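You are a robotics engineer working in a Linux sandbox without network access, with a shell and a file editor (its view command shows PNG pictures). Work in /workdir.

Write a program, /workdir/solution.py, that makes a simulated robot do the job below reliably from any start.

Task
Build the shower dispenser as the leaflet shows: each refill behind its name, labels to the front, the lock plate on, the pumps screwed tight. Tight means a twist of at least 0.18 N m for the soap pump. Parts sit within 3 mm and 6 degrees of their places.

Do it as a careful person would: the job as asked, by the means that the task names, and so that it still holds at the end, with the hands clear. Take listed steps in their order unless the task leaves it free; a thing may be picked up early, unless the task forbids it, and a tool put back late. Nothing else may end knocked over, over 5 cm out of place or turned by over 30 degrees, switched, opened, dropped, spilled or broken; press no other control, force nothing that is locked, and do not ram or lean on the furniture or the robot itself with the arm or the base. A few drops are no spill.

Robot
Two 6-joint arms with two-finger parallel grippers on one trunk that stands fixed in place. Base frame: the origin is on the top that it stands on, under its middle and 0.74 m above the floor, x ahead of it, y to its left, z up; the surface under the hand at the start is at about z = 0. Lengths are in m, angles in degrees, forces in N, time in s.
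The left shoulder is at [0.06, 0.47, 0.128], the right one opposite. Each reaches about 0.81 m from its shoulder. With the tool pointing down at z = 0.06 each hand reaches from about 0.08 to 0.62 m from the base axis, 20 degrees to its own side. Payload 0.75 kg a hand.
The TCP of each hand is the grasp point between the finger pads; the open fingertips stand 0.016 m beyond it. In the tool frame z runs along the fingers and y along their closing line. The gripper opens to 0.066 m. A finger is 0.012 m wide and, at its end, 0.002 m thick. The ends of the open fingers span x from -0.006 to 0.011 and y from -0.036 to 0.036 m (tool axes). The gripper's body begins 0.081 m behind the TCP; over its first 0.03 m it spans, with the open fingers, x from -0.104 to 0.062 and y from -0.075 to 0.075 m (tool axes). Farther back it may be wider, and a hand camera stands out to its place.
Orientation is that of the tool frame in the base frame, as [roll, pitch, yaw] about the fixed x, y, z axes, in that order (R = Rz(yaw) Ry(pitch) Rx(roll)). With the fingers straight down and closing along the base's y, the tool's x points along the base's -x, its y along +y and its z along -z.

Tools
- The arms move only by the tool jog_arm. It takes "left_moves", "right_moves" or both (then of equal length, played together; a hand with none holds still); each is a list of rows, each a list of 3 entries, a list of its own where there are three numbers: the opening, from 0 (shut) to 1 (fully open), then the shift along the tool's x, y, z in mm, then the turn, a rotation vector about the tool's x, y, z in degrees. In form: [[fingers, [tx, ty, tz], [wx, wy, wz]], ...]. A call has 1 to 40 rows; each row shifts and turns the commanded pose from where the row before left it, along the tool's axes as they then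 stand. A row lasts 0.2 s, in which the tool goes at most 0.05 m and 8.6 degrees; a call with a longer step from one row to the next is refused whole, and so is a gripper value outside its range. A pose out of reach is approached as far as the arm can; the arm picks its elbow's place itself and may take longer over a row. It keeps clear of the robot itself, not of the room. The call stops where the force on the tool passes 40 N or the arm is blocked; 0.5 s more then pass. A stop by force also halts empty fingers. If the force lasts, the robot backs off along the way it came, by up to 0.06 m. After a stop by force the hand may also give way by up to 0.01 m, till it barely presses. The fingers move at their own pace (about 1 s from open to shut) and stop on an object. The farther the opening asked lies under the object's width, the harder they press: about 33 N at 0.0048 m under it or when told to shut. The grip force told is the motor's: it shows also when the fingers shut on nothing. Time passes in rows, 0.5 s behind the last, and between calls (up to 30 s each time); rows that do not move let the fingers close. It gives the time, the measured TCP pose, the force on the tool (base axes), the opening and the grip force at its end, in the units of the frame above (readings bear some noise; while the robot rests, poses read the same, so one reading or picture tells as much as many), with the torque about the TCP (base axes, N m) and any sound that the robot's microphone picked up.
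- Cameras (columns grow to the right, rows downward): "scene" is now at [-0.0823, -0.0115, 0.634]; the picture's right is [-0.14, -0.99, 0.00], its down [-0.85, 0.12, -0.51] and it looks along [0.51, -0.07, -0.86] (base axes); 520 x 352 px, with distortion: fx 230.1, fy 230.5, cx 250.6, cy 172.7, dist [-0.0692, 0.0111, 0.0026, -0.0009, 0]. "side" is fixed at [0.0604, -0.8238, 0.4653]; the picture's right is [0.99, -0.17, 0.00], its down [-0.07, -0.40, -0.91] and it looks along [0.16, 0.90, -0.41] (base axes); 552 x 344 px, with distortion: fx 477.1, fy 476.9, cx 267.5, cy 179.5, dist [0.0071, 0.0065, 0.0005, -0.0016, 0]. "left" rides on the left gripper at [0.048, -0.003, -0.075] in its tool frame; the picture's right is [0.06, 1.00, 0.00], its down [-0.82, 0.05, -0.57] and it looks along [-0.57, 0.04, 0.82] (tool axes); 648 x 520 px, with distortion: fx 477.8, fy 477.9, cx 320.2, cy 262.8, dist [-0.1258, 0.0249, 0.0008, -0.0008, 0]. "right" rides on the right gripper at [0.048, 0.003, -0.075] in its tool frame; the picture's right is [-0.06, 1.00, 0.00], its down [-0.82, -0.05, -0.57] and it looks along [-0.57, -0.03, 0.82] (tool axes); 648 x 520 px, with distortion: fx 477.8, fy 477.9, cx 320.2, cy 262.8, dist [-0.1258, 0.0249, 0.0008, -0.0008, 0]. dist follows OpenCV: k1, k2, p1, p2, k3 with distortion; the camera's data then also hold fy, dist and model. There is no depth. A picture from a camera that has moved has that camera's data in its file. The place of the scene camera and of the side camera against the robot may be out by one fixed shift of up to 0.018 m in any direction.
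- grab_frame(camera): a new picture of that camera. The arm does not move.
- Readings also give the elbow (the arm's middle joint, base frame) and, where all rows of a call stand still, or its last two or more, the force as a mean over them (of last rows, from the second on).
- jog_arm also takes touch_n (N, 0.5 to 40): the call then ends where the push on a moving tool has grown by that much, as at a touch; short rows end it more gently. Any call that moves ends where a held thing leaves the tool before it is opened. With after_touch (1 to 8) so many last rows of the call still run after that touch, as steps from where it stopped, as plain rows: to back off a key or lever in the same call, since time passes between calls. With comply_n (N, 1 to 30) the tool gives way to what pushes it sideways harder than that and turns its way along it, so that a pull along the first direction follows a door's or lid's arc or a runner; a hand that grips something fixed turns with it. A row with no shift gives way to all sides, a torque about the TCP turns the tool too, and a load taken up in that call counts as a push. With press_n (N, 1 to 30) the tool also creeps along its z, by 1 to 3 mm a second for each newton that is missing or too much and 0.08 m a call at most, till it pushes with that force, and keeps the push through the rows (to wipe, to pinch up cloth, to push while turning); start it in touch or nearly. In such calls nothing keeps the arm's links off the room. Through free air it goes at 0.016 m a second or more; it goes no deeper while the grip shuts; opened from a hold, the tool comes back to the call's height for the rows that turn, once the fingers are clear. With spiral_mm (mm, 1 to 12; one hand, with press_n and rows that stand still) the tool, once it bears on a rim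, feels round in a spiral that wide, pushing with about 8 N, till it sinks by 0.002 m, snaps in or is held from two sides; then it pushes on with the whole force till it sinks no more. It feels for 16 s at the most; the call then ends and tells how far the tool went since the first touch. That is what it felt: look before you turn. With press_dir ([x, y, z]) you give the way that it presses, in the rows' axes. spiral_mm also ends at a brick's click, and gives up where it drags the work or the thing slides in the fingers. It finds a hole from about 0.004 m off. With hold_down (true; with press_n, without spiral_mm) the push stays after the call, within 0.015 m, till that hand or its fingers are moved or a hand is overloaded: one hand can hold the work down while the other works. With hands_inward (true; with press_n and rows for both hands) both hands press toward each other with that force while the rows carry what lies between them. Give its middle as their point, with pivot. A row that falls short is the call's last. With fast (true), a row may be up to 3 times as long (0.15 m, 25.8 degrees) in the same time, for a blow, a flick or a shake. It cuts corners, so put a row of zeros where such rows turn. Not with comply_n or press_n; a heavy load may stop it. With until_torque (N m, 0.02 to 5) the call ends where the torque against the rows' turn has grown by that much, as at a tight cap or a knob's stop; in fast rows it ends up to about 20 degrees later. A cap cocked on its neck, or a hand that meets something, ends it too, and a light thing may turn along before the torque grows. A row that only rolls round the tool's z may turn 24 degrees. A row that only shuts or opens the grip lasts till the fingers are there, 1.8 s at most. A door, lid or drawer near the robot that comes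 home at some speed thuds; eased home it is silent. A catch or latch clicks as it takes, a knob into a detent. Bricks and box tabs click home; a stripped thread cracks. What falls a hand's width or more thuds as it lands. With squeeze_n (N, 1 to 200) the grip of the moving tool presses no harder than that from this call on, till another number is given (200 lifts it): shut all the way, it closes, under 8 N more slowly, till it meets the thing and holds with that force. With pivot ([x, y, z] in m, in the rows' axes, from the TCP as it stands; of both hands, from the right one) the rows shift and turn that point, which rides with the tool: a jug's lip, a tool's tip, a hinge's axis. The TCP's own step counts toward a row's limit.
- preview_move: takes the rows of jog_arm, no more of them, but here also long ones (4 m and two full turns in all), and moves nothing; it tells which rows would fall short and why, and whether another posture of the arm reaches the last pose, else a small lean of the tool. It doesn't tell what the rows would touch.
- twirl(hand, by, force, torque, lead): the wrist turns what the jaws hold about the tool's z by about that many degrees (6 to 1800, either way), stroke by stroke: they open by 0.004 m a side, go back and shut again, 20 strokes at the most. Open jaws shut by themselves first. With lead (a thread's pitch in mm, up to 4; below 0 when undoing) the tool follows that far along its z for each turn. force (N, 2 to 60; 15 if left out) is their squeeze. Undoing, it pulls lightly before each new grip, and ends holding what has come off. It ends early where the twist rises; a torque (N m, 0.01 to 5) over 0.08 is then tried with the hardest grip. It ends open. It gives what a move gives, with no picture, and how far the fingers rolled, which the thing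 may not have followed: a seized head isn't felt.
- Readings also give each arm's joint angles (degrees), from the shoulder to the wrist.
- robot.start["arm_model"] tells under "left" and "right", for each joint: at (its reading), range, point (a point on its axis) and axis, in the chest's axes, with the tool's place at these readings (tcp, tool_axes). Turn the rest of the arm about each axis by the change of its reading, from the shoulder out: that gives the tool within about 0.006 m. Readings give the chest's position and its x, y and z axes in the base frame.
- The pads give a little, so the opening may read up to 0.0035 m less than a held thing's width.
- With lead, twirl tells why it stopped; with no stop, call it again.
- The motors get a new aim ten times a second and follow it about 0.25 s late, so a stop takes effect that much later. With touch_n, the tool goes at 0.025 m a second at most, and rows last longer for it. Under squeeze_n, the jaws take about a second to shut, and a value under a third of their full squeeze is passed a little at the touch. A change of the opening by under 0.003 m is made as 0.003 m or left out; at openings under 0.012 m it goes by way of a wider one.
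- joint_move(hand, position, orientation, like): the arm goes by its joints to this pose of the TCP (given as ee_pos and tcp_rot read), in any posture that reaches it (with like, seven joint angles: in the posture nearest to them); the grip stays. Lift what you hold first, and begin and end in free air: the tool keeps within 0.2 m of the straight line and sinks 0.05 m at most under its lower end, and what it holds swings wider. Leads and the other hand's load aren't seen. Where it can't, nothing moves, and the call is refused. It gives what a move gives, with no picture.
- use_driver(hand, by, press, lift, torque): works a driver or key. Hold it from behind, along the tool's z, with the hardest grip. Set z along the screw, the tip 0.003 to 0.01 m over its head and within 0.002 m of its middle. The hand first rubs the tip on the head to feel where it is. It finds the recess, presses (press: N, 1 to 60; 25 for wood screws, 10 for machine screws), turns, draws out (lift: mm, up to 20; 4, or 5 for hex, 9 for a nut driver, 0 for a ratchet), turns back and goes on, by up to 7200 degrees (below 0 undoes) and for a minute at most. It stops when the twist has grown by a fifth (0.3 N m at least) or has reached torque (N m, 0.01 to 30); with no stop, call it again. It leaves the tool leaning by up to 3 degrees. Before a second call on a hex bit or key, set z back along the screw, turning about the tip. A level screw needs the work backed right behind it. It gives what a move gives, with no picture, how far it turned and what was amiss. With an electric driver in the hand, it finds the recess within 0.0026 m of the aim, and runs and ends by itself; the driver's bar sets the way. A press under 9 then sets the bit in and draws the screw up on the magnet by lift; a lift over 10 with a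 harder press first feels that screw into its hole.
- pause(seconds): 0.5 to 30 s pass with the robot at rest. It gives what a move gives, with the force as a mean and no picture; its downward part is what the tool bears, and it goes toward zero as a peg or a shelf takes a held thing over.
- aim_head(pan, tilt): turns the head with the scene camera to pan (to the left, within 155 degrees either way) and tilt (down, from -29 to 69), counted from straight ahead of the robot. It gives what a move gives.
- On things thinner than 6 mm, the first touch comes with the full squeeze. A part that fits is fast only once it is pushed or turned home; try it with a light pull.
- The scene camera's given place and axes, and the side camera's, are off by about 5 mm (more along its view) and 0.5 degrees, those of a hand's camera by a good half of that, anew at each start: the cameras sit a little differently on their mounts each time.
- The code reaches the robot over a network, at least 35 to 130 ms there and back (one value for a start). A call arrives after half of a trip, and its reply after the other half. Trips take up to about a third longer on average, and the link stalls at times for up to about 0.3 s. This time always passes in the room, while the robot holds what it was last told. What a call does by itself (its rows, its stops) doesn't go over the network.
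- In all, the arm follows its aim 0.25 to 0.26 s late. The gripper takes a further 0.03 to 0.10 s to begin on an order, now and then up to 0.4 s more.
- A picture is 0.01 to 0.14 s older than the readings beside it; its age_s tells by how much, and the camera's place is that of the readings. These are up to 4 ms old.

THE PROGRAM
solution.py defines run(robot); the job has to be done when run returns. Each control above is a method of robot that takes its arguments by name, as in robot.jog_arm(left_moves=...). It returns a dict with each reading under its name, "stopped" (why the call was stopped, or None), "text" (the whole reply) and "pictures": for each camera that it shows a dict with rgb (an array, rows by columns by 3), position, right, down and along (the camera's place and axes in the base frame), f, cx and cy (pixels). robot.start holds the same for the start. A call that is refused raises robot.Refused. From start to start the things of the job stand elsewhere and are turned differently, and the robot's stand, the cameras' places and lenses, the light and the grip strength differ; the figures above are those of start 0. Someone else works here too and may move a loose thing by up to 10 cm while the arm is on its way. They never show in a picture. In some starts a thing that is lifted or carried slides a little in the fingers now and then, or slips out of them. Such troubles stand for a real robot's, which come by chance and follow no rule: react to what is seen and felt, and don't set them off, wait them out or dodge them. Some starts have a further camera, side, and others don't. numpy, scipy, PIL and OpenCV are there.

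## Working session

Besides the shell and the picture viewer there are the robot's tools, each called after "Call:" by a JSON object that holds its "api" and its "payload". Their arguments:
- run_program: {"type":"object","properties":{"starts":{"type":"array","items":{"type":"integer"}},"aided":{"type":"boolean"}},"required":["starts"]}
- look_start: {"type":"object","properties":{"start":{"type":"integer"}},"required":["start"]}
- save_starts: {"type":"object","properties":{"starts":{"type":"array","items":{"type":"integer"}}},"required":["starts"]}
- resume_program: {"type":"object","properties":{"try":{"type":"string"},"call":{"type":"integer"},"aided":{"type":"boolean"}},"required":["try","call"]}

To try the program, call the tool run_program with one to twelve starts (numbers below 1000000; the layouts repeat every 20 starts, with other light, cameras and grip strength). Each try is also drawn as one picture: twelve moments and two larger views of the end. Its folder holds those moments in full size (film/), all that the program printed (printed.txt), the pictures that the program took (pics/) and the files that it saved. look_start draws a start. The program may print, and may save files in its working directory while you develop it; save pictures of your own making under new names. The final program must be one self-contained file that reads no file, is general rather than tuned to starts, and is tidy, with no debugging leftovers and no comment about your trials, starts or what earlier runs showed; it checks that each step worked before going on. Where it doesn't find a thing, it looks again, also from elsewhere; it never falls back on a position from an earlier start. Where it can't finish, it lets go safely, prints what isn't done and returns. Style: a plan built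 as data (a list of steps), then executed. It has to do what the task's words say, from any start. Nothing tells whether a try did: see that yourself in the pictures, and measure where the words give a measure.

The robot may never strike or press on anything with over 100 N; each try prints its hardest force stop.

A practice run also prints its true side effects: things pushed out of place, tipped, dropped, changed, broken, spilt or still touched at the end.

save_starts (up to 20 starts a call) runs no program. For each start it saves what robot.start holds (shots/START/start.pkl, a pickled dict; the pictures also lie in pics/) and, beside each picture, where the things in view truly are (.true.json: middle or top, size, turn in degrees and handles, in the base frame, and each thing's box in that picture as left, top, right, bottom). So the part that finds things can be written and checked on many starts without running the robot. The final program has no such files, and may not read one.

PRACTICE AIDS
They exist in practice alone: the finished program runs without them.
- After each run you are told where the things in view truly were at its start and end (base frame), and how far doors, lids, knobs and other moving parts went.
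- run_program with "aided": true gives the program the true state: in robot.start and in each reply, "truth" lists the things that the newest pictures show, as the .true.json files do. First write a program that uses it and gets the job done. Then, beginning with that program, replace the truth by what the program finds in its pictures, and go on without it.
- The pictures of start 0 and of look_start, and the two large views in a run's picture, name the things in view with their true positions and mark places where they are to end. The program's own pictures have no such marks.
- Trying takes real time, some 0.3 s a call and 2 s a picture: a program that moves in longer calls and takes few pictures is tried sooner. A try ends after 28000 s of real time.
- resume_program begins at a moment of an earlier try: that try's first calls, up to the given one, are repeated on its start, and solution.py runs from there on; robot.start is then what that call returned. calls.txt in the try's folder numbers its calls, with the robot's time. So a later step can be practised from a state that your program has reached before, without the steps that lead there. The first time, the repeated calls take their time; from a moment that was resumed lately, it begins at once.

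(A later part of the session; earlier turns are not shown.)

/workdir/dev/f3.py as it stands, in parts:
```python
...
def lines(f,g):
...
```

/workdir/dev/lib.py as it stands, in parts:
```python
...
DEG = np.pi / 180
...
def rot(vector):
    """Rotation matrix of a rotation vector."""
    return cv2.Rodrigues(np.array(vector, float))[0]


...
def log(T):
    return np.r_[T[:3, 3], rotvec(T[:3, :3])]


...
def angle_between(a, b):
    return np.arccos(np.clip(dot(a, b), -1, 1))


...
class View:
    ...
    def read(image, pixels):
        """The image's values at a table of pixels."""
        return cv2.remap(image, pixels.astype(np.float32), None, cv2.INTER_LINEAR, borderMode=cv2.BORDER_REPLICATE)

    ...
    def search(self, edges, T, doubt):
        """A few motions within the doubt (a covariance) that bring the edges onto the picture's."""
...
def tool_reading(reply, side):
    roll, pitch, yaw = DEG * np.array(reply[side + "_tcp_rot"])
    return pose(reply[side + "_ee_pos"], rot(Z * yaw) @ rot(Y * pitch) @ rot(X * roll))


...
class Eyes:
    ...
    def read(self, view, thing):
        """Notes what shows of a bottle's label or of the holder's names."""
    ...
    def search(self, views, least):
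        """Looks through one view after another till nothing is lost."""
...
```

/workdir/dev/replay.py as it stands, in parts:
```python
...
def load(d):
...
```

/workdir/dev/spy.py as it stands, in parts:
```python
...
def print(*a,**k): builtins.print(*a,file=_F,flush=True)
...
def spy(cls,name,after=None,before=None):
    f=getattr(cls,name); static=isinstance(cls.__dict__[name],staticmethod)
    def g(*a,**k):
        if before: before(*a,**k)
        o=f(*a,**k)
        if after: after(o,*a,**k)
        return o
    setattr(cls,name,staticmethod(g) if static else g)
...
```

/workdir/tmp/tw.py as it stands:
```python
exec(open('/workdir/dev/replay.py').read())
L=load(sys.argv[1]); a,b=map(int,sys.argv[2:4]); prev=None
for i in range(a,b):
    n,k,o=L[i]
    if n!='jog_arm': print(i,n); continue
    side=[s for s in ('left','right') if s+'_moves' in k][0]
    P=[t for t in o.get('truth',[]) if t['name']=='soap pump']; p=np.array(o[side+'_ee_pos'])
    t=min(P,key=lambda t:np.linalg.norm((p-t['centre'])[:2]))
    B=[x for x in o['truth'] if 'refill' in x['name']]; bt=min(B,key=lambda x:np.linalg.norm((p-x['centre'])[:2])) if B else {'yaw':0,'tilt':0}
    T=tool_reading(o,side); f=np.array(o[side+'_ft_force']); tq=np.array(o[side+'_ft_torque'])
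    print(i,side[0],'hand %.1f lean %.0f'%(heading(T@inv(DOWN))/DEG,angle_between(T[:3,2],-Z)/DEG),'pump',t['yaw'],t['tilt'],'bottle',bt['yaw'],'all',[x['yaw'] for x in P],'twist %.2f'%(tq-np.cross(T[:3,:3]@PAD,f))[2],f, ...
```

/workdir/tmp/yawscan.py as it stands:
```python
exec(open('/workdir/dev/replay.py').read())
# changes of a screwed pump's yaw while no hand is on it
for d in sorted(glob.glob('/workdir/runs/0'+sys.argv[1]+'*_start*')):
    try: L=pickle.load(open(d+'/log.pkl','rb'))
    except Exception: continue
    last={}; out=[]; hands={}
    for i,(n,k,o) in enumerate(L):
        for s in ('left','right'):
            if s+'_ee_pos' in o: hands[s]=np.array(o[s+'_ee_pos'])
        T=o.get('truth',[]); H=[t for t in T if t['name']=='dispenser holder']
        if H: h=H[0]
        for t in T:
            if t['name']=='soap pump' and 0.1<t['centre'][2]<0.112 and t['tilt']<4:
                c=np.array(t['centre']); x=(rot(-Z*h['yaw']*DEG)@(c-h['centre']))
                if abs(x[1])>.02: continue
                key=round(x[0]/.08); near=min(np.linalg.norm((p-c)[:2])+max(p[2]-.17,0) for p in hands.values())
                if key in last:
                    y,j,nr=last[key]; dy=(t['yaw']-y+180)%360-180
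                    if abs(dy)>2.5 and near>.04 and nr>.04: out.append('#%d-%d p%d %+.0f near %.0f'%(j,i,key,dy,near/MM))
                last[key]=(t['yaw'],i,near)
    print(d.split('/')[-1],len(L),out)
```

```bash
cd /workdir && export OMP_NUM_THREADS=1 OPENBLAS_NUM_THREADS=1 && python dev/sm.py 028 && python tmp/yawscan.py 28; grep -h "stroke" runs/028_start*/spy.txt | grep -v "\[\]$" | cut -c1-220
```

```text
== 028_start10

#39 body-l30 >hold v0.5 -0 
#67 cond-l10 >hold !put the conditioner behind its name: the conditioner is not where it was! >hold !put the conditioner behind its name: the conditioner is not where it was! !#90 SHED conditioner! -6 D:conditioner 0.93 D:conditioner+ 0.94 
#116 cond-l60 >None -0 
#145 cond-l10 >hold v0.5 -0 
#176 sham-l0 >hold v1.2 P -0 
#220 lock-l10 >hold v1.3 P -0 !#254 SLID lock plate [-0.27 -0.06  0.09] 4! 
#257 pump-r0 >pump v0.6 -8 !#288 SLID pump [-0.18 -1.27 -8.05] 2! 
#291 pump-r40 >sham v1.4 2 l248 l564 l699 l728(0.12..0.32,max0.42) l729(0.38..0.41,max0.49)T 
#409 pump-r10 >cond v0.6 1 r306 r636 r699 r729(0.11..0.49,max0.49)T 
#502 pump-r0 >body v0.6 1 r308 r629 r699 r710(0.09..0.12,max0.28) r727(0.09..0.35,max0.35) r729(0.32..0.32,max0.45)T !#636   REVIEW sham -0.6 sd 0.6 True! !#638   REVIEW body -0.0 sd 0.6 True! !#640   REVIEW cond -1.0 sd 0.6 True! !The dispenser is built.! !END calls 642 cpu 163!
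low: #79condi0.12 #86condi0.11
== 028_start140

#41 sham-r40 >hold v0.8 P -0 
#88 cond-l30 >hold v0.9 P 0 
#129 body-l10 >hold v1.1 P !#154 SLID body wash [0.04 0.05 4.62] 0! -0 
#170 lock-r0 >hold v1.2 P -2 
#209 pump-r20 >body v1.5 1 r323 r644 r700 r728(0.08..0.42,max0.42)T 
#321 pump-r10 >cond !#338 SLID pump [-0.06  0.37  4.98] 3! v2.7 P 1 r321 r642 r701 r726(0.09..0.41,max0.41)T 
#419 pump-r20 >sham v1.2 1 r314 r636 r700 r728(0.05..0.40,max0.40)T !#518   REVIEW sham -0.1 sd 0.5 True! !#520   REVIEW body -0.9 sd 0.5 True! !#522   REVIEW cond -0.7 sd 0.6 True! !The dispenser is built.! !END calls 524 cpu 118!
low: 
== 028_start143

#35 body-r30 >hold v0.9 P 1 
#85 cond-l0 >None 0 
#116 cond-l40 >hold v1.6 P 21 P 21 P 0 
#196 sham-l20 >hold v1.0 P 2 
#249 lock-r0 >hold v1.2 P -2 
#290 pump-r20 >sham v1.2 2 r322 r644 r699 r728(0.08..0.40,max0.40)T 
#401 pump-r0 >cond v0.6 2 r329 r659 r699 r728(0.07..0.45,max0.45)T 
#498 pump-r10 >body v0.7 1 r330 r660 r699 r728(0.08..0.40,max0.40)T !#594   REVIEW sham 1.1 sd 0.5 True! !#596   REVIEW body -0.6 sd 0.6 True! !#598   REVIEW cond -0.6 sd 0.6 True! !The dispenser is built.! !END calls 600 cpu 132!
low: 
== 028_start145
!read the names: the holder is not where it was! D:holder 0.93 
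#51 sham-l0 >hold v0.4 0 
#86 cond-l10 >hold v0.7 0 
#119 body-l0 >hold v0.9 P -0 
#164 lock-l30 >hold v1.2 P 0 
#202 pump-r50 >body v0.7 1 l338 l593 l700 l728(0.09..0.50,max0.50)T 
#311 pump-r30 >cond v1.5 2 l240 l568 l699 l728(0.08..0.45,max0.45)T 
#413 pump-r10 >sham v0.6 1 r300 r622 r700 r742(0.08..0.42,max0.42) r745(0.42..0.42,max0.59)T !#534   REVIEW sham -0.1 sd 0.6 True! !#536   REVIEW body 0.0 sd 0.7 True! !#538   REVIEW cond 0.4 sd 0.6 True! !The dispenser is built.! !END calls 540 cpu 125!
low: #25holde0.24 #103holde0.42 #105holde0.41
== 028_start151

#38 body-r50 >hold !#62 SLID body wash [-0.04 -0.44  4.13] 2! v2.1 P !#73 SLID body wash [0.   0.52 6.58] 1! -1 
#85 cond-l20 >hold !#106 SLID conditioner [0.02 0.17 4.02] 1! v0.9 P 0 
#126 sham-l0 !# 137 jog_arm STOP stopped in row 4 (left hand): the held thing left the tool; the commanded pose is now the m! !put the shampoo behind its name: the shampoo slipped out of the fingers! D:shampoo 0.75 D:shampoo+ 0.90 
#148 sham-l0 >hold v0.4 27 P !#188 SLID shampoo [-0.17  0.    6.75] 1! 1 
#203 lock-r0 >hold v1.2 P -2 
#241 pump-r30 >sham v1.6 2 l262 l584 l700 l741(0.11..0.48,max0.48) l744(0.52..0.68,max0.77)T 
#366 pump-r10 >cond v1.8 1 r321 r643 r699 r742(0.06..0.51,max0.51) r745(0.58..0.58,max0.78)T 
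#492 pump-r0 >body v0.6 1 r323 r645 r699 r728(0.06..0.41,max0.41)T !#586   REVIEW sham 0.0 sd 0.6 True! !#588   REVIEW body 1.6 sd 0.6 True! !#590   REVIEW cond 0.2 sd 0.6 True! !The dispenser is built.! !END calls 592 cpu 135!
low: 
== 028_start154

#39 body-l0 >None -0 
#68 body-r20 >hold v1.1 P 1 
#116 cond-l30 >hold v1.0 P 1 
#163 sham-l10 >hold v0.7 0 
#199 lock-r0 >hold v2.1 P -2 
#245 pump-r20 >sham v1.1 0 r173 l329 l486 l642 l700 r743(0.09..0.45,max0.45) r745(0.44..0.57,max0.61)T 
#411 pump-r10 >cond v1.8 2 r322 r644 r700 r729(0.09..0.63,max0.63)T 
#513 pump-r0 >body v0.8 -1 r324 r645 r700 r730(0.07..0.55,max0.55)T !#609   REVIEW sham 0.1 sd 0.7 True! !#611   REVIEW body -0.1 sd 0.6 True! !#613   REVIEW cond 0.2 sd 0.6 True! !The dispenser is built.! !END calls 615 cpu 133!
low: 
== 028_start157

#45 sham-r30 >hold !#65 SLID shampoo [-0.26 -0.18  4.41] 1! v1.9 P 0 
#86 cond-l20 >hold v0.5 1 
#128 body-l0 >hold v0.4 0 
#170 lock-r0 >hold v2.0 P -2 
#211 pump-r20 >body v3.0 P 2 r322 r644 r701 r728(0.08..0.43,max0.43)T 
#319 pump-r0 >cond v0.6 1 r320 r641 r700 r725(0.08..0.42,max0.42)T 
#409 pump-r0 >sham v0.6 2 r329 r658 r701 r728(0.06..0.44,max0.44)T !#499   REVIEW sham 0.0 sd 0.5 True! !#501   REVIEW body -0.9 sd 0.5 True! !#503   REVIEW cond -0.2 sd 0.6 True! !The dispenser is built.! !END calls 505 cpu 120!
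low: 
== 028_start158

#35 body-l30 >hold v0.9 P 1 
#83 cond-l10 >hold v0.8 P 1 
#124 sham-l10 >hold v0.5 0 
#165 lock-l10 >hold v0.8 P -2 
#208 pump-r20 >sham v1.2 2 l293 l608 l700 l728(0.08..0.44,max0.44)T 
#314 pump-r10 >cond v0.6 1 r323 r645 r699 r728(0.08..0.50,max0.50)T 
#421 pump-r0 >body v0.6 1 r322 r643 r699 r729(0.09..0.49,max0.49)T !#525   REVIEW sham -0.7 sd 0.6 True! !#527   REVIEW body -0.9 sd 0.6 True! !#529   REVIEW cond -3.1 sd 0.6 True! !The dispenser is built.! !END calls 531 cpu 120!
low: 
== 028_start159

#46 sham-l30 >hold v0.5 -0 
#87 cond-l10 >hold v0.4 0 
#115 body-l10 >hold v0.6 -0 
#161 lock-l10 >hold v1.2 P -2 
#200 pump-r40 >body v1.7 2 l255 l585 l698 l743(0.10..0.45,max0.45) l747(0.50..0.66,max0.71)T 
#327 pump-r20 >cond v0.9 -0 l149 l299 l461 r604 r700 r728(0.07..0.46,max0.46)T 
#461 pump-r10 >sham v0.9 1 r330 r660 r701 r728(0.10..0.46,max0.46)T !#558   REVIEW sham 0.3 sd 0.5 True! !#560   REVIEW body -0.5 sd 0.8 True! !#562   REVIEW cond -0.5 sd 0.6 True! !The dispenser is built.! !END calls 564 cpu 123!
low: 
== 028_start16

#34 sham-l30 D:pump stand 0.85 !put the shampoo behind its name: the pump stand has been moved! D:pump stand 0.85 
#46 sham-l30 >hold v1.0 P 1 
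#100 cond-l10 >hold v1.0 P 0 
#144 body-l10 >hold v0.6 0 
#184 lock-l10 >hold v0.8 P -2 
#229 pump-r20 >body v1.6 0 l261 l590 l700 l727(0.08..0.45,max0.45)T 
#332 pump-r10 >cond v0.9 1 r322 r644 r700 r728(0.07..0.43,max0.43)T 
#437 pump-r20 !#447 SLID pump [0.73 0.8  0.63] 6! >sham v1.4 3 r331 r659 r701 r728(0.08..0.47,max0.47)T !#537   REVIEW sham 0.1 sd 0.6 True! !#539   REVIEW body -0.3 sd 0.5 True! !#541   REVIEW cond -0.5 sd 0.6 True! !The dispenser is built.! !END calls 543 cpu 127!
low: 
028_start10 642 []
028_start140 524 []
028_start143 600 []
028_start145 540 []
028_start151 592 []
028_start154 615 []
028_start157 505 []
028_start158 531 []
028_start159 564 []
028_start16 543 []
#395   stroke ['left'] now 728 guess 728 z 32.4 tight False [0.12, 0.12, 0.12, 0.16, 0.19, 0.14, 0.13, 0.13, 0.15, 0.17, 0.33, 0.38, 0.41, 0.42, 0.32]
#409   stroke ['left'] now 729 guess 728 z 32.5 tight True [0.46, 0.49, 0.42, 0.38, 0.44, 0.41]
#502   stroke ['right'] now 729 guess 728 z 33.1 tight True [0.15, 0.11, 0.15, 0.17, 0.11, 0.16, 0.19, 0.16, 0.17, 0.19, 0.25, 0.41, 0.49]
#601   stroke ['right'] now 710 guess 728 z 33.7 tight False [0.14, 0.14, 0.14, 0.17, 0.15, 0.09, 0.16, 0.17, 0.1, 0.2, 0.28, 0.19, 0.15, 0.17, 0.13, 0.12, 0.13, 0.17, 0.12]
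#617   stroke ['right'] now 727 guess 710 z 33.3 tight False [0.13, 0.09, 0.1, 0.14, 0.23, 0.21, 0.27, 0.35]
#631   stroke ['right'] now 729 guess 728 z 32.9 tight True [0.44, 0.45, 0.45, 0.45, 0.38, 0.32]
#321   stroke ['right'] now 728 guess 728 z 33.5 tight True [0.11, 0.13, 0.13, 0.11, 0.09, 0.14, 0.08, 0.14, 0.08, 0.14, 0.25, 0.42]
#419   stroke ['right'] now 726 guess 726 z 32.8 tight True [0.12, 0.11, 0.09, 0.09, 0.11, 0.13, 0.13, 0.16, 0.12, 0.24, 0.41]
#515   stroke ['right'] now 728 guess 728 z 33.8 tight True [0.1, 0.11, 0.14, 0.14, 0.12, 0.1, 0.05, 0.1, 0.12, 0.16, 0.27, 0.4]
#401   stroke ['right'] now 728 guess 728 z 33.5 tight True [0.13, 0.09, 0.15, 0.13, 0.11, 0.09, 0.11, 0.15, 0.08, 0.1, 0.24, 0.4]
#498   stroke ['right'] now 728 guess 728 z 33.7 tight True [0.1, 0.07, 0.12, 0.13, 0.12, 0.08, 0.11, 0.16, 0.11, 0.17, 0.24, 0.45]
#589   stroke ['right'] now 728 guess 728 z 33.5 tight True [0.1, 0.1, 0.11, 0.08, 0.13, 0.09, 0.13, 0.11, 0.09, 0.15, 0.24, 0.4]
#311   stroke ['left'] now 728 guess 728 z 32.8 tight True [0.16, 0.16, 0.09, 0.13, 0.15, 0.17, 0.15, 0.13, 0.13, 0.17, 0.36, 0.4, 0.5]
#413   stroke ['left'] now 728 guess 728 z 33.6 tight True [0.08, 0.09, 0.13, 0.1, 0.11, 0.1, 0.08, 0.09, 0.14, 0.17, 0.34, 0.45]
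#518   stroke ['right'] now 742 guess 728 z 33.1 tight False [0.1, 0.08, 0.15, 0.1, 0.14, 0.08, 0.11, 0.09, 0.15, 0.09, 0.12, 0.13, 0.15, 0.15, 0.21, 0.2, 0.21, 0.42]
#531   stroke ['right'] now 745 guess 742 z 33.2 tight True [0.5, 0.5, 0.59, 0.55, 0.5, 0.42]
#350   stroke ['left'] now 741 guess 728 z 33.6 tight False [0.13, 0.19, 0.14, 0.17, 0.17, 0.17, 0.19, 0.13, 0.11, 0.2, 0.17, 0.16, 0.17, 0.13, 0.17, 0.21, 0.26, 0.48]
#366   stroke ['left'] now 744 guess 741 z 33.3 tight True [0.52, 0.62, 0.66, 0.73, 0.77, 0.68]
#476   stroke ['right'] now 742 guess 728 z 32.5 tight False [0.08, 0.13, 0.11, 0.12, 0.12, 0.11, 0.06, 0.13, 0.1, 0.12, 0.08, 0.09, 0.13, 0.13, 0.22, 0.21, 0.38, 0.51]
#492   stroke ['right'] now 745 guess 742 z 32.4 tight True [0.6, 0.6, 0.72, 0.78, 0.64, 0.58]
#581   stroke ['right'] now 728 guess 728 z 33.2 tight True [0.13, 0.12, 0.08, 0.14, 0.08, 0.11, 0.06, 0.14, 0.19, 0.2, 0.26, 0.41]
#390   stroke ['right'] now 743 guess 728 z 32.8 tight False [0.13, 0.12, 0.13, 0.11, 0.14, 0.12, 0.12, 0.15, 0.09, 0.12, 0.14, 0.12, 0.13, 0.13, 0.12, 0.14, 0.28, 0.45]
#411   stroke ['right'] now 745 guess 743 z 33.2 tight True [0.46, 0.44, 0.61, 0.56, 0.58, 0.57]
#513   stroke ['right'] now 729 guess 728 z 34.0 tight True [0.11, 0.13, 0.1, 0.12, 0.09, 0.15, 0.14, 0.13, 0.18, 0.21, 0.35, 0.41, 0.63]
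#606   stroke ['right'] now 730 guess 728 z 31.4 tight True [0.1, 0.13, 0.12, 0.13, 0.14, 0.12, 0.07, 0.14, 0.12, 0.15, 0.22, 0.4, 0.55]
#319   stroke ['right'] now 728 guess 728 z 34.3 tight True [0.09, 0.1, 0.08, 0.12, 0.11, 0.14, 0.12, 0.13, 0.09, 0.12, 0.3, 0.43]
#409   stroke ['right'] now 725 guess 726 z 32.5 tight True [0.09, 0.1, 0.09, 0.09, 0.09, 0.08, 0.11, 0.09, 0.17, 0.26, 0.42]
#496   stroke ['right'] now 728 guess 728 z 33.8 tight True [0.12, 0.06, 0.15, 0.13, 0.1, 0.11, 0.11, 0.1, 0.13, 0.17, 0.35, 0.44]
#314   stroke ['left'] now 728 guess 728 z 33.2 tight True [0.13, 0.09, 0.14, 0.1, 0.14, 0.15, 0.1, 0.08, 0.08, 0.11, 0.22, 0.44]
#421   stroke ['right'] now 728 guess 728 z 32.7 tight True [0.11, 0.12, 0.14, 0.11, 0.08, 0.12, 0.14, 0.1, 0.12, 0.19, 0.34, 0.5]
#520   stroke ['right'] now 729 guess 728 z 32.4 tight True [0.13, 0.12, 0.13, 0.11, 0.09, 0.12, 0.12, 0.09, 0.11, 0.19, 0.32, 0.49]
#313   stroke ['left'] now 743 guess 728 z 32.9 tight False [0.1, 0.14, 0.1, 0.11, 0.13, 0.17, 0.18, 0.12, 0.13, 0.13, 0.1, 0.11, 0.14, 0.15, 0.15, 0.16, 0.14, 0.28, 0.45]
#327   stroke ['left'] now 747 guess 743 z 32.8 tight True [0.5, 0.59, 0.69, 0.7, 0.71, 0.66]
#461   stroke ['right'] now 728 guess 728 z 32.9 tight True [0.11, 0.11, 0.07, 0.11, 0.13, 0.08, 0.09, 0.12, 0.09, 0.13, 0.22, 0.46]
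#555   stroke ['right'] now 728 guess 728 z 33.1 tight True [0.1, 0.11, 0.12, 0.11, 0.12, 0.13, 0.13, 0.16, 0.12, 0.11, 0.29, 0.46]
#332   stroke ['left'] now 727 guess 728 z 32.4 tight True [0.08, 0.14, 0.1, 0.15, 0.1, 0.16, 0.13, 0.14, 0.14, 0.19, 0.37, 0.4, 0.45]
#437   stroke ['right'] now 728 guess 728 z 33.1 tight True [0.11, 0.1, 0.14, 0.07, 0.14, 0.2, 0.14, 0.15, 0.11, 0.22, 0.36, 0.41, 0.4, 0.43]
#534   stroke ['right'] now 728 guess 728 z 33.6 tight True [0.12, 0.1, 0.12, 0.1, 0.12, 0.08, 0.09, 0.16, 0.15, 0.2, 0.35, 0.47]
```

```bash
cd /workdir && export OMP_NUM_THREADS=1 OPENBLAS_NUM_THREADS=1 && cat dev/replay.py; ls dev/old | tail -12; sed -n '/^#241/,/^#367/p' runs/028_start151/spy.txt | grep -v "  see" | cut -c1-200; python tmp/tw.py 028_start151 278 300
```

```text
# offline replay of a run: load(dir) gives the log with pictures; upto(L, call) gives the job. LIB=020 uses that run's code.
import sys,glob,os,pickle; sys.path.insert(0,'/workdir/dev')
if os.environ.get('LIB'): exec(open('/workdir/dev/old/%s.py'%os.environ['LIB']).read().split('\nimport pickle,time')[0])
else: from lib import *
exec(open('/workdir/dev/dbg.py').read())
class Stop(BaseException): pass
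class Pic(dict):
    def __getitem__(s,k):
        return cv2.imread(dict.__getitem__(s,'file'))[...,::-1].copy() if k=='rgb' else dict.__getitem__(s,k)
def load(d):
    d=glob.glob('/workdir/runs/'+d)[0]
    L=pickle.load(open(d+'/log.pkl','rb'))
    fs=sorted(glob.glob(d+'/pics/*.png'),key=lambda f:int(os.path.basename(f).split('_')[0]))
    fs=[f for f in fs if not os.path.basename(f).startswith('000')]
    for c in L[0][2]['pictures']: L[0][2]['pictures'][c]=Pic(L[0][2]['pictures'][c],file=f'{d}/pics/000_{c}.png')
    i=0
    for n,k,o in L:
        if n=='grab_frame':
            assert k['camera'] in os.path.basename(fs[i]),(fs[i],k)
            o['pictures'][k['camera']]=Pic(o['pictures'][k['camera']],file=fs[i]); i+=1
    return L
class Replay:
    class Refused(Exception): pass
    def __init__(s,L,stop=1e9): s.L=L; s.start=L[0][2]; s.i=0; s.stop=stop
    def __getattr__(s,name):
        def f(**k):
            s.i+=1
            if s.i>s.stop or s.i>=len(s.L) or s.L[s.i][0]!=name or k.get('camera')!=s.L[s.i][1].get('camera'):
                print('replay ends at',s.i,name); raise Stop
            return s.L[s.i][2]
        return f
def upto(L,stop):
    jobs=[]; init=Job.__init__
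    def hook(s,r): init(s,r); jobs.append(s)
    Job.__init__=hook
    try: run(Replay(L,stop))
    except Stop: pass
    finally: Job.__init__=init
    return jobs[0]
020.py
021.py
022.py
023.py
024.py
027.py
028.py
src_023
#241   set [-0.31  0.28  1.06  0.13 -0.23  0.05]
#241 t=398 cpu=82 STEP set a pump on the shampoo
#241  pick pump right tilt 30
#254   picked 0.0294 in hand [-2.5   0.45  0.83 -0.29  1.26 -0.36]
#254  set_down pump on shampoo [358.38  32.08  52.57]
#259   vague 1.60
#261   lower from [ 0.53 -0.95 94.24 -0.04  0.03  0.25]
#274   lowered [-2.33  1.13  2.3   0.53  0.94  0.1 ] [1.3, 6.5, 6.9]
#278   set [-0.56 -0.07  0.95  0.1   0.1  -0.31]
#278 t=457 cpu=90 STEP screw the shampoo pump tight
#292   stroke ['left'] now 262 guess 262 z 37.6 tight False []
#305   stroke ['left'] now 584 guess 584 z 34.3 tight False []
#321   stroke ['left'] now 700 guess 700 z 33.6 tight False []
#350   stroke ['left'] now 741 guess 728 z 33.6 tight False [0.13, 0.19, 0.14, 0.17, 0.17, 0.17, 0.19, 0.13, 0.11, 0.2, 0.17, 0.16, 0.17, 0.13, 0.17, 0.21, 0.26, 0.48]
#366   stroke ['left'] now 744 guess 741 z 33.3 tight True [0.52, 0.62, 0.66, 0.73, 0.77, 0.68]
#366 t=604 cpu=99 STEP set a pump on the conditioner
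#366  pick pump right tilt 10
#378   picked 0.0298 in hand [ 0.87  0.2   0.37  0.36 -0.32 -0.32]
#378  set_down pump on conditioner [360.28 -48.49  51.81]
#383   vague 1.85
#385   lower from [-1.25  4.62 94.4   0.59  0.43  0.12]
#404   lowered [-0.77  1.93  1.46  1.09  0.88 -0.33] [6.6, 7.3, 4.7]
#408   set [ 0.06  0.26  1.26 -0.6   0.37 -0.21]
#408 t=672 cpu=108 STEP screw the conditioner pump tight
#421   stroke ['right'] now 321 guess 322 z 36.0 tight False []
#436   stroke ['right'] now 643 guess 644 z 33.4 tight False []
#449   stroke ['right'] now 699 guess 700 z 32.6 tight False []
#476   stroke ['right'] now 742 guess 728 z 32.5 tight False [0.08, 0.13, 0.11, 0.12, 0.12, 0.11, 0.06, 0.13, 0.1, 0.12, 0.08, 0.09, 0.13, 0.13, 0.22, 0.21, 0.38, 0.51]
#492   stroke ['right'] now 745 guess 742 z 32.4 tight True [0.6, 0.6, 0.72, 0.78, 0.64, 0.58]
#492 t=809 cpu=117 STEP set a pump on the body wash
#492  pick pump right tilt 0
#503   picked 0.0298 in hand [-0.15  0.65 -0.29  0.27  0.39  1.07]
#503  set_down pump on body wash [ 360.56 -128.68   51.32]
#508   vague 0.64
#510   lower from [ 0.18 -0.19 93.81 -0.39  0.79 -0.28]
#523   lowered [-1.32  0.6   0.9   0.51  0.69  0.09] [1.2, 2.7, 13.0]
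#527   set [ 0.37  0.18  1.45  0.09 -0.52  0.65]
#527 t=859 cpu=124 STEP screw the body wash pump tight
#539   stroke ['right'] now 323 guess 323 z 36.9 tight False []
#551   stroke ['right'] now 645 guess 645 z 34.5 tight False []
#562   stroke ['right'] now 699 guess 700 z 33.8 tight False []
#581   stroke ['right'] now 728 guess 728 z 33.2 tight True [0.13, 0.12, 0.08, 0.14, 0.08, 0.11, 0.06, 0.14, 0.19, 0.2, 0.26, 0.41]
#581 t=964 cpu=132 STEP see that the pumps have stayed tight
#586   REVIEW sham 0.0 sd 0.6 True
#588   REVIEW body 1.6 sd 0.6 True
#590   REVIEW cond 0.2 sd 0.6 True
#590 t=976 cpu=135 STEP clear the hands
The dispenser is built.
END calls 592 cpu 135
278 grab_frame
279 l hand -14.1 lean 3 pump -82.0 0 bottle -90.0 all [16.0, 16.0, -82.0] twist 0.05 [ 1.1 -0.3  2.1] open 0.0484 0.0
280 r hand -159.4 lean 31 pump -82.0 0 bottle -90.0 all [16.0, 16.0, -82.0] twist 0.02 [ -4.9 -11.5  -7.3] open 0.0484 0.1
281 r hand 11.8 lean 1 pump 16.0 2 bottle -90.0 all [16.0, 16.0, -82.0] twist 0.10 [6.  0.9 3.7] open 0.0484 0.0
282 r hand 11.7 lean 1 pump 16.0 2 bottle -90.0 all [16.0, 16.0, -82.0] twist 0.07 [-3.9 -2.1 -4.2] open 0.0484 0.1
283 l hand 45.7 lean 1 pump -82.0 0 bottle -90.0 all [16.0, 16.0, -82.0] twist -0.07 [-8.2 11.7 -6.7] open 0.0484 0.0
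284 l hand 46.8 lean 2 pump -82.0 0 bottle -90.0 all [16.0, 16.0, -82.0] twist 0.05 [-9.  11.2 -4.9] open 0.0484 0.1
285 grab_frame
286 l hand 47.4 lean 2 pump -82.0 0 bottle -90.0 all [16.0, 16.0, -82.0] twist -0.08 [  9.2 -11.9   3.2] open 0.0484 0.0
287 l hand 47.3 lean 3 pump -82.0 0 bottle -90.0 all [16.0, 16.0, -82.0] twist -0.05 [ 5.5 -7.8 -0.7] open 0.0484 0.1
288 l hand 47.2 lean 3 pump -82.0 1 bottle -90.0 all [16.0, 16.0, -82.0] twist -0.08 [ 2.  -2.5  0.4] open 0.0298 32.8
289 l hand 145.0 lean 2 pump 16.0 1 bottle -91.0 all [16.0, 16.0, 16.0] twist 0.15 [  8.  -10.7   4.6] open 0.0297 32.9
290 l hand 145.0 lean 2 pump 16.0 0 bottle -91.0 all [16.0, 16.0, 16.0] twist 0.03 [  7.2 -10.3   3.3] open 0.0487 0.1
291 l hand 144.5 lean 2 pump 16.0 0 bottle -91.0 all [16.0, 16.0, 16.0] twist 0.05 [-3.9  6.9 -2.8] open 0.0487 0.0
292 grab_frame
293 l hand 144.3 lean 2 pump 16.0 0 bottle -91.0 all [16.0, 16.0, 16.0] twist 0.08 [ 3.7 -4.6  0.2] open 0.0487 0.1
294 l hand 51.7 lean 3 pump 16.0 0 bottle -91.0 all [16.0, 16.0, 16.0] twist -0.14 [ 2.4 -4.   1. ] open 0.0487 0.1
295 l hand 106.8 lean 2 pump 16.0 0 bottle -91.0 all [16.0, 16.0, 16.0] twist -0.13 [-3.9  4.9 -5.8] open 0.0487 0.0
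296 l hand 106.8 lean 3 pump 16.0 0 bottle -91.0 all [16.0, 16.0, 16.0] twist -0.03 [-8.5 11.3 -5.1] open 0.0487 0.0
297 grab_frame
298 l hand 107.7 lean 2 pump 16.0 0 bottle -91.0 all [16.0, 16.0, 16.0] twist 0.02 [  9.4 -12.5   2.1] open 0.0487 0.1
299 l hand 107.7 lean 2 pump 16.0 0 bottle -91.0 all [16.0, 16.0, 16.0] twist -0.03 [ 6.  -8.5  0.5] open 0.0487 0.1
```

```bash
cd /workdir && export OMP_NUM_THREADS=1 OPENBLAS_NUM_THREADS=1 && cat > tmp/late.py <<'EOF'
exec(open('/workdir/dev/replay.py').read())
import re
rows=[]
for d in sorted(glob.glob('/workdir/runs/02[3478]_start*')+glob.glob('/workdir/runs/029_start*')+glob.glob('/workdir/runs/03*_start*')):
    if not os.path.exists(d+'/log.pkl'): continue
    L=pickle.load(open(d+'/log.pkl','rb')); lines=open(d+'/spy.txt').read().split('\n')
    starts=[i for i,l in enumerate(lines) if 'STEP screw the' in l]
    for s in starts:
        n=int(lines[s].split()[0][1:]); end=None
        for l in lines[s+1:]:
            if 'STEP' in l: break
            m=re.search(r'now (\S+) guess.*tight True',l)
            if m: end=int(m[1])
        k=next((i for i in range(n,len(L)) if 'until_torque' in L[i][1]),None)
        if end is None or k is None: continue
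        side=[x for x in ('left','right') if x+'_moves' in L[k][1]][0]; p=np.array(L[k-1][2][side+'_ee_pos'])
        def st(i):
            T=L[i][2]['truth']; t=min((t for t in T if t['name']=='soap pump'),key=lambda t:np.linalg.norm((p-t['centre'])[:2]))
            b=min((t for t in T if 'refill' in t['name']),key=lambda t:np.linalg.norm((p-t['centre'])[:2]))
            ax=np.array(t['centre'])-rot(Z*t['yaw']*DEG)@(0,-.0065,0)
            return '%d t%d off%.1f y%d'%(t['centre'][2]*1000,t['tilt'],np.linalg.norm((ax-b['centre'])[:2])*1000,t['yaw']-b['yaw'])
        try: rows.append((end-728,d.split('/')[-1],k,side[0],st(n),st(k-2),st(k-1),'F',L[k-1][2][side+'_ft_force'][2],L[k][2][side+'_ft_force'][2],L[k-1][2][side+'_finger_force'],'lean %.0f'%(angle_between(tool_reading(L[k-1][2],side)[:3,2],-Z)/DEG)))
        except Exception as e: pass
for r in sorted(rows): print(*r)
EOF
python tmp/late.py
```

```text
-112 023_start9 1133 l 110 t0 off0.4 y-228 110 t0 off0.4 y-228 110 t0 off0.4 y-228 F -0.4 4.4 32.5 lean 2
-15 024_start10 310 l 110 t0 off0.7 y8 110 t0 off0.7 y8 110 t0 off0.8 y8 F -0.2 0.9 21.5 lean 2
-3 028_start157 363 r 110 t0 off0.4 y8 110 t0 off0.4 y8 110 t0 off0.6 y8 F -0.2 0.9 21.3 lean 2
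-2 024_start1 575 r 110 t0 off0.4 y9 110 t0 off0.4 y9 110 t0 off0.4 y9 F 1.8 0.1 33.0 lean 4
-2 028_start140 371 r 110 t0 off0.5 y7 110 t0 off0.5 y7 110 t0 off0.5 y7 F 1.0 2.4 25.0 lean 2
-1 023_start9 1006 l 110 t0 off0.6 y9 110 t0 off0.6 y9 110 t0 off0.6 y9 F 2.7 0.9 32.8 lean 2
-1 024_start6 509 r 110 t0 off0.6 y9 110 t0 off0.6 y9 110 t1 off0.6 y9 F 0.2 3.1 32.9 lean 2
-1 024_start7 263 l 110 t0 off0.3 y8 110 t0 off0.3 y8 110 t0 off0.3 y8 F 0.0 5.7 28.2 lean 3
-1 024_start9 389 l 110 t0 off0.5 y8 110 t0 off0.5 y8 110 t0 off0.5 y8 F -0.8 1.5 32.9 lean 2
-1 027_start12 354 r 110 t0 off0.9 y10 110 t0 off0.9 y10 110 t0 off0.6 y9 F -0.2 3.3 26.0 lean 3
-1 027_start16 362 r 110 t0 off0.5 y8 110 t0 off0.5 y8 110 t0 off0.5 y8 F 1.1 5.9 21.0 lean 1
-1 028_start16 280 l 110 t0 off0.5 y8 110 t0 off0.5 y8 110 t0 off0.9 y8 F 5.4 1.5 20.8 lean 3
0 023_start0 421 r 110 t0 off0.5 y8 110 t0 off0.5 y8 110 t0 off0.5 y8 F 3.7 0.8 32.5 lean 1
0 023_start0 519 r 110 t0 off0.5 y8 110 t0 off0.5 y8 110 t0 off0.5 y8 F 0.1 0.4 33.1 lean 1
0 023_start11 494 r 110 t0 off0.6 y8 110 t0 off0.6 y8 110 t0 off0.6 y8 F 2.6 4.7 32.7 lean 1
0 023_start14 330 r 110 t0 off1.1 y8 110 t0 off1.1 y8 110 t0 off0.3 y8 F -0.7 -0.1 33.3 lean 32
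0 023_start3 503 r 110 t0 off0.6 y1 110 t0 off0.6 y1 110 t0 off0.6 y1 F 0.1 5.0 32.6 lean 1
0 023_start5 528 r 110 t0 off1.1 y8 110 t0 off1.1 y8 110 t0 off0.6 y8 F 6.0 3.9 28.8 lean 2
0 024_start1 473 r 110 t0 off0.5 y8 110 t0 off0.5 y8 110 t0 off0.5 y8 F 1.1 4.1 33.8 lean 4
0 024_start2 307 r 110 t0 off0.8 y9 110 t0 off0.8 y9 110 t0 off0.4 y9 F 0.1 3.4 26.0 lean 1
0 024_start4 412 r 110 t0 off0.6 y9 110 t0 off0.6 y9 110 t0 off0.9 y8 F 6.5 0.2 24.3 lean 18
0 024_start4 545 r 110 t0 off0.6 y7 110 t0 off0.6 y7 110 t0 off0.6 y7 F 2.0 2.3 23.8 lean 4
0 024_start6 265 r 110 t0 off0.6 y8 110 t0 off0.6 y8 110 t0 off0.6 y8 F 8.2 5.1 32.8 lean 2
0 024_start8 283 l 110 t0 off0.6 y8 110 t0 off0.6 y8 110 t0 off0.8 y8 F 4.5 3.5 25.5 lean 4
0 024_start9 498 r 110 t0 off0.5 y8 110 t0 off0.5 y8 110 t0 off0.6 y8 F 1.0 2.9 33.4 lean 0
0 027_start12 242 l 110 t0 off0.7 y8 110 t0 off0.7 y8 110 t1 off0.7 y8 F 0.2 5.6 25.9 lean 2
0 027_start12 452 r 110 t0 off0.7 y9 110 t0 off0.7 y9 110 t0 off0.7 y9 F 0.2 2.5 25.7 lean 3
0 027_start13 472 r 110 t0 off0.5 y8 110 t0 off0.5 y8 110 t0 off0.5 y8 F 7.0 7.4 32.8 lean 3
0 027_start15 267 l 110 t0 off0.7 y8 110 t0 off0.7 y8 110 t0 off0.8 y8 F 3.8 0.2 25.4 lean 5
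0 027_start16 266 l 110 t0 off0.7 y8 110 t0 off0.7 y8 110 t0 off0.7 y8 F 1.2 2.9 20.4 lean 3
0 027_start4 591 r 110 t0 off0.9 y8 110 t0 off0.9 y8 110 t0 off0.9 y8 F 1.8 -0.9 24.3 lean 3
0 027_start8 381 l 110 t0 off0.6 y8 110 t0 off0.6 y8 110 t0 off0.8 y8 F 5.4 -1.8 25.8 lean 4
0 028_start140 261 r 110 t0 off0.5 y9 110 t0 off0.5 y9 110 t0 off1.1 y9 F 8.5 7.5 24.9 lean 1
0 028_start140 467 r 110 t0 off0.5 y8 110 t0 off0.5 y8 110 t0 off0.5 y8 F 0.2 0.4 25.1 lean 1
0 028_start143 342 r 110 t0 off0.5 y8 110 t0 off0.5 y8 110 t0 off0.9 y8 F -0.3 0.0 33.6 lean 2
0 028_start143 447 r 110 t0 off0.9 y9 110 t0 off0.9 y9 110 t0 off0.9 y8 F 7.9 3.4 33.0 lean 1
0 028_start143 540 r 110 t0 off0.9 y9 110 t0 off0.9 y9 110 t0 off0.9 y9 F 7.8 4.1 32.8 lean 1
0 028_start145 265 l 110 t0 off1.0 y8 110 t0 off1.0 y8 110 t1 off0.5 y7 F 3.1 3.9 30.4 lean 18
0 028_start145 364 l 110 t0 off0.4 y10 110 t0 off0.4 y10 110 t0 off0.4 y10 F 8.0 1.1 30.1 lean 3
0 028_start151 535 r 110 t0 off0.6 y8 110 t0 off0.6 y8 110 t0 off0.6 y8 F 0.4 2.6 32.9 lean 1
0 028_start157 263 r 110 t0 off0.4 y8 110 t0 off0.4 y8 110 t0 off0.6 y8 F 2.5 3.1 20.9 lean 2
0 028_start157 450 r 110 t0 off0.4 y8 110 t0 off0.4 y8 110 t0 off0.4 y8 F 1.7 4.5 20.9 lean 2
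0 028_start158 263 l 110 t0 off0.4 y8 110 t0 off0.4 y8 110 t0 off0.8 y8 F 0.7 4.6 29.1 lean 2
0 028_start158 366 r 110 t0 off0.6 y9 110 t0 off0.6 y9 110 t0 off0.6 y9 F 0.8 6.3 28.7 lean 4
0 028_start159 383 l 110 t0 off0.6 y9 110 t0 off0.6 y9 110 t0 off0.6 y9 F -0.5 0.3 32.1 lean 21
0 028_start159 508 r 110 t0 off0.6 y8 110 t0 off0.6 y8 110 t0 off0.6 y8 F 0.1 5.4 31.5 lean 2
0 028_start16 382 r 110 t0 off0.7 y7 110 t0 off0.7 y7 110 t0 off0.7 y7 F 2.5 3.9 20.9 lean 0
0 028_start16 482 r 110 t0 off0.7 y7 110 t0 off0.7 y7 110 t0 off0.7 y7 F 0.5 4.6 21.0 lean 0
1 023_start11 269 l 110 t0 off0.6 y8 110 t0 off0.6 y8 110 t0 off0.6 y8 F 7.0 2.6 32.9 lean 2
1 023_start14 465 r 110 t0 off0.6 y14 110 t0 off0.6 y14 110 t0 off0.4 y14 F 0.8 4.5 33.3 lean 2
1 023_start3 600 r 110 t0 off0.9 y8 110 t0 off0.9 y8 110 t0 off0.9 y8 F 4.0 3.7 32.5 lean 1
1 023_start5 272 l 110 t0 off1.1 y8 110 t0 off1.1 y8 110 t0 off0.6 y8 F -0.7 3.7 28.7 lean 3
1 024_start2 499 r 110 t0 off0.3 y8 110 t0 off0.3 y8 110 t0 off0.3 y8 F 2.6 5.5 26.1 lean 1
1 024_start7 363 l 110 t0 off0.3 y3 110 t0 off0.3 y3 110 t0 off0.8 y3 F 7.2 0.1 27.9 lean 3
1 024_start9 288 l 110 t0 off0.6 y8 110 t0 off0.6 y8 110 t0 off0.6 y8 F 0.9 3.4 33.0 lean 2
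1 027_start16 458 r 110 t0 off0.7 y8 110 t0 off0.7 y8 110 t0 off0.5 y8 F 2.6 4.4 20.3 lean 1
1 027_start8 270 l 110 t0 off0.6 y8 110 t0 off0.6 y8 110 t0 off0.6 y8 F 2.0 1.2 25.9 lean 5
1 028_start10 343 l 110 t0 off0.7 y7 110 t0 off0.7 y7 110 t1 off0.9 y7 F -0.2 2.9 21.1 lean 2
1 028_start10 449 r 110 t0 off0.7 y8 110 t0 off0.7 y8 110 t0 off0.7 y8 F 2.5 1.8 20.8 lean 3
1 028_start10 546 r 110 t0 off0.5 y8 110 t0 off0.5 y8 110 t0 off0.5 y8 F 5.5 4.2 21.3 lean 3
1 028_start154 462 r 110 t0 off0.8 y8 110 t0 off0.8 y8 110 t0 off1.1 y8 F 3.0 5.1 32.9 lean 2
1 028_start158 469 r 110 t0 off0.8 y8 110 t0 off0.8 y8 110 t0 off0.8 y8 F 5.4 0.7 29.1 lean 5
2 023_start0 324 r 110 t0 off0.5 y8 110 t0 off0.5 y8 110 t0 off0.5 y8 F 0.6 7.7 33.0 lean 1
2 023_start14 567 r 110 t0 off0.5 y15 110 t0 off0.5 y15 110 t0 off0.5 y15 F 7.6 1.6 32.9 lean 2
2 023_start3 382 r 110 t0 off0.6 y8 110 t0 off0.6 y8 110 t0 off0.6 y8 F 0.3 0.2 33.5 lean 1
2 024_start2 408 r 110 t0 off0.3 y7 110 t0 off0.3 y7 110 t0 off0.3 y7 F 0.2 1.9 26.0 lean 1
2 027_start13 302 l 110 t0 off0.5 y8 110 t0 off0.5 y8 110 t1 off0.5 y8 F 3.0 -1.1 32.8 lean 10
2 028_start154 557 r 110 t0 off0.8 y7 110 t0 off0.8 y7 110 t0 off0.8 y7 F 5.9 5.0 33.3 lean 2
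15 027_start4 415 r 110 t0 off0.6 y8 110 t0 off0.6 y8 110 t1 off0.9 y8 F 1.0 0.2 24.2 lean 17
16 024_start1 318 l 110 t0 off0.6 y9 110 t0 off0.6 y9 110 t0 off1.7 y9 F -0.3 1.1 33.0 lean 7
16 024_start4 268 l 110 t0 off1.0 y7 110 t0 off1.0 y7 110 t1 off0.6 y7 F -0.2 0.3 24.3 lean 4
16 024_start8 568 r 110 t0 off0.8 y9 110 t0 off0.8 y9 110 t0 off0.8 y9 F -1.1 3.6 25.6 lean 5
16 027_start4 282 l 110 t0 off1.0 y7 110 t0 off1.0 y7 111 t0 off0.5 y7 F -0.6 0.4 24.1 lean 4
16 027_start8 484 r 110 t0 off0.8 y8 110 t0 off0.8 y8 110 t0 off1.6 y8 F 0.1 3.0 25.6 lean 5
16 028_start151 289 l 110 t0 off0.6 y8 110 t0 off0.6 y8 110 t1 off0.6 y8 F 0.4 4.6 32.8 lean 3
17 024_start10 567 r 110 t0 off0.8 y8 110 t0 off0.8 y8 110 t0 off0.8 y8 F 3.8 3.0 20.9 lean 3
17 027_start13 577 r 110 t0 off0.5 y8 110 t0 off0.5 y8 110 t0 off1.1 y8 F 0.2 4.7 32.3 lean 3
17 027_start15 514 r 110 t0 off0.7 y8 110 t0 off0.7 y8 110 t0 off0.6 y9 F 2.4 0.1 25.9 lean 1
17 028_start145 465 r 110 t0 off0.4 y9 110 t0 off0.4 y9 110 t0 off0.4 y9 F 0.5 -0.3 30.0 lean 2
17 028_start151 417 r 110 t0 off0.6 y8 110 t0 off0.6 y8 110 t0 off0.6 y8 F -0.8 2.4 33.4 lean 1
17 028_start154 295 r 110 t0 off0.3 y9 110 t0 off0.3 y9 110 t0 off0.3 y9 F -0.3 0.1 33.3 lean 32
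18 024_start7 468 r 110 t0 off0.7 y8 110 t0 off0.7 y8 110 t0 off0.6 y9 F -0.7 -0.9 27.4 lean 2
19 028_start159 256 l 110 t0 off0.6 y8 110 t0 off0.6 y8 111 t1 off0.6 y8 F 0.0 1.3 31.8 lean 2
20 023_start11 368 r 110 t0 off0.8 y16 110 t0 off0.8 y16 110 t0 off0.8 y17 F -0.2 3.5 33.7 lean 0
21 024_start6 373 r 110 t0 off0.6 y8 110 t0 off0.6 y8 110 t0 off0.6 y8 F 0.9 5.4 33.2 lean 2
57 024_start10 417 r 110 t0 off1.1 y9 110 t0 off1.1 y9 110 t0 off1.1 y9 F -0.6 3.7 21.1 lean 3
63 027_start15 364 l 110 t0 off0.7 y8 110 t0 off0.7 y8 110 t0 off0.6 y8 F 0.1 4.6 25.6 lean 5
78 023_start5 378 r 110 t0 off0.6 y8 110 t0 off0.6 y8 110 t0 off0.4 y8 F 0.2 -0.7 28.5 lean 2
88 024_start8 388 l 110 t0 off0.7 y9 110 t0 off0.7 y9 110 t0 off0.7 y9 F 0.1 5.3 26.2 lean 5
```

```bash
cd /workdir && grep -v "  see" runs/023_start9/spy.txt | tail -42 | cut -c1-220
```

```text
#1193 t=1759 cpu=252 STEP set a pump on the shampoo
#1193  pick pump right tilt 30
set a pump on the shampoo: the fingers didn't close on the pump
#1218   detect pump 0.84 (None, array([ -78.99, -312.79,   22.68]), '', 95)
#1221   detect pump+ 0.79 (None, array([ -77.11, -317.38,   13.59]), '', 88)
#1221  pick pump right tilt 90
set a pump on the shampoo: row 9 steps farther than a row can; nothing moved
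#1228  pick pump right tilt 50
set a pump on the shampoo: no clear way was found
#1228  pick pump right tilt 50
set a pump on the shampoo: no clear way was found
#1228  pick pump right tilt 50
set a pump on the shampoo: no clear way was found
#1228  pick pump right tilt 50
set a pump on the shampoo: no clear way was found
#1228  pick pump right tilt 50
set a pump on the shampoo: no clear way was found
#1228  pick pump right tilt 50
set a pump on the shampoo: no clear way was found
FAILED set a pump on the shampoo
#1228 t=1869 cpu=372 STEP clear the hands
clear the hands: row 1 steps farther than a row can; nothing moved
#1229 t=1942 cpu=372 STEP see the right fingers
#1231   detect leaflet 0.93 (None, array([618.71, 119.4 , 105.31]), '', 30)
#1231   detect holder 0.80 (None, array([316.69,  32.51,  70.78]), '', 1)
#1231   detect pump stand 0.90 (None, array([ 241.49, -260.68,   31.99]), '', 2)
#1231   detect pump 0.87 (None, array([ -80.43, -317.4 ,   18.83]), '', 86)
#1233 t=1964 cpu=392 STEP see the left fingers
#1235 t=1965 cpu=392 STEP look over the pumps
look over the pumps: row 1 steps farther than a row can; nothing moved
look over the pumps: row 1 steps farther than a row can; nothing moved
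look over the pumps: row 1 steps farther than a row can; nothing moved
look over the pumps: row 1 steps farther than a row can; nothing moved
look over the pumps: row 1 steps farther than a row can; nothing moved
look over the pumps: row 1 steps farther than a row can; nothing moved
look over the pumps: row 1 steps farther than a row can; nothing moved
look over the pumps: row 1 steps farther than a row can; nothing moved
FAILED look over the pumps
#1235 t=1965 cpu=397 STEP clear the hands
clear the hands: row 1 steps farther than a row can; nothing moved
Not done: look over the pumps; look over the holder; look over the holder
END calls 1236 cpu 397
```

```bash
cd /workdir && export OMP_NUM_THREADS=1 OPENBLAS_NUM_THREADS=1 && sed -n '/^#1053/,/^#1193/p' runs/023_start9/spy.txt | grep -v "  see" | cut -c1-200 | tail -22;  grep -v "  see" runs/023_start9/spy.txt | tail -60 | head -20 | cut -c1-200; python tmp/tw.py 023_start9 1128 1194 | grep -v grab | cut -c1-150 | awk 'NR%1==0' | grep "open 0.029"
```

```text
  # 1073 jog_arm STOP stopped in row 2 (right hand): the force on the tool passed its limit at 43 N (the readings are from after the stop); the commanded pose is now the measured one
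set a pump on the conditioner: stopped in row 2 (right hand): the force on the tool passed its limit at 43 N (the readings are from after the stop); the commanded pose is now the measured one
#1077  pick pump right tilt 50
#1088   picked 0.0297 in hand [ 2.85 -2.07 -0.18 -1.29 -1.75 -0.  ]
#1088  set_down pump on conditioner [317.89  32.37  52.48]
#1092 SLID pump [ 0.14 -0.07  0.04] 5
#1093   vague 1.25
#1099   lower from [-0.66  0.6  93.13 -0.23  0.55  2.51]
#1112   lowered [ 1.86 -1.73 -0.57 -0.73 -0.48  0.17] [-2.0, 0.2, 8.7]
#1116   set [ 0.03 -0.94  1.06 -1.96 -0.78  8.13]
#1116 t=1620 cpu=243 STEP screw the conditioner pump tight
#1136   stroke ['left'] now 147 guess 262 z 36.2 tight False []
#1153   stroke ['left'] now 446 guess 446 z 33.3 tight False []
  # 1163 jog_arm STOP stopped in row 26 (left hand): the torque grew by the amount asked; the commanded pose is now the measured one
#1166   stroke ['left'] now 616 guess 623 z 31.7 tight False []
  # 1173 jog_arm STOP stopped in row 6 (left hand): the torque grew by the amount asked; the commanded pose is now the measured one
#1176   stroke ['left'] now 616 guess 632 z 31.4 tight False []
#1193   stroke ['left'] now 616 guess 616 z 31.5 tight True [0.62, 0.75, 0.71, 0.66, 0.62, 0.54, 0.57]
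#1193 t=1759 cpu=252 STEP set a pump on the shampoo
#1193  pick pump right tilt 30
1132 l hand 116.3 lean 2 pump -145.0 0 bottle 83.0 all [97.0, -145.0, 84.0] twist 0.05 [-4.9  7.5 -0.4] open 0.0297 32.5
1133 l hand -145.8 lean 2 pump -47.0 0 bottle 83.0 all [97.0, -47.0, 84.0] twist 0.18 [ 5.3 -8.4  4.4] open 0.0297 32.3
1148 l hand 81.0 lean 2 pump -47.0 0 bottle 83.0 all [97.0, -47.0, 84.0] twist -0.06 [-0.4  0.9  4.9] open 0.0295 33.2
1149 l hand 156.3 lean 2 pump 29.0 0 bottle 83.0 all [97.0, 29.0, 84.0] twist 0.09 [  5.9 -10.8   4.4] open 0.0295 33.0
1150 l hand 141.6 lean 3 pump 14.0 0 bottle 83.0 all [97.0, 14.0, 84.0] twist 0.13 [  5.4 -10.8   4. ] open 0.0295 33.2
1162 l hand 96.0 lean 2 pump 14.0 0 bottle 83.0 all [97.0, 14.0, 84.0] twist 0.08 [-0.8  2.3 -0.3] open 0.0295 32.6
1163 l hand -81.5 lean 2 pump -156.0 0 bottle 82.0 all [97.0, -156.0, 84.0] twist -0.55 [-0.4  2.3 -0.3] open 0.029 32.9
1172 l hand -66.1 lean 2 pump -156.0 0 bottle 82.0 all [97.0, -156.0, 84.0] twist -0.01 [ 0.9  0.  -0.4] open 0.0297 32.5
1173 l hand -81.7 lean 2 pump -156.0 0 bottle 82.0 all [97.0, -156.0, 84.0] twist -0.54 [ 2.7 -3.1  1.6] open 0.0293 33.0
1183 l hand -51.2 lean 2 pump -156.0 0 bottle 82.0 all [97.0, -156.0, 84.0] twist -0.08 [  6.7 -12.1   0.7] open 0.029 32.8
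1184 l hand -52.6 lean 2 pump -157.0 0 bottle 81.0 all [97.0, -157.0, 84.0] twist 0.62 [  5.6 -12.4   1.4] open 0.029 33.2
1185 l hand -54.3 lean 2 pump -157.0 0 bottle 81.0 all [97.0, -157.0, 84.0] twist 0.75 [-5.5  7.8 -0.3] open 0.0293 32.8
1186 l hand -56.6 lean 2 pump -157.0 0 bottle 81.0 all [97.0, -157.0, 84.0] twist 0.71 [ 2.2 -4.1  3.1] open 0.0293 32.8
1187 l hand -59.2 lean 2 pump -157.0 0 bottle 81.0 all [97.0, -157.0, 84.0] twist 0.66 [-5.9  8.3  0.8] open 0.0297 33.0
1188 l hand -61.6 lean 2 pump -157.0 0 bottle 81.0 all [97.0, -157.0, 84.0] twist 0.62 [-3.   2.5  0.6] open 0.0297 33.0
1189 l hand -63.8 lean 2 pump -157.0 0 bottle 81.0 all [97.0, -157.0, 84.0] twist 0.54 [-3.7  6.  -0.4] open 0.0297 33.0
1190 l hand -66.1 lean 2 pump -157.0 0 bottle 81.0 all [97.0, -157.0, 84.0] twist 0.57 [-0.7  1.4  0.4] open 0.0297 32.6
```

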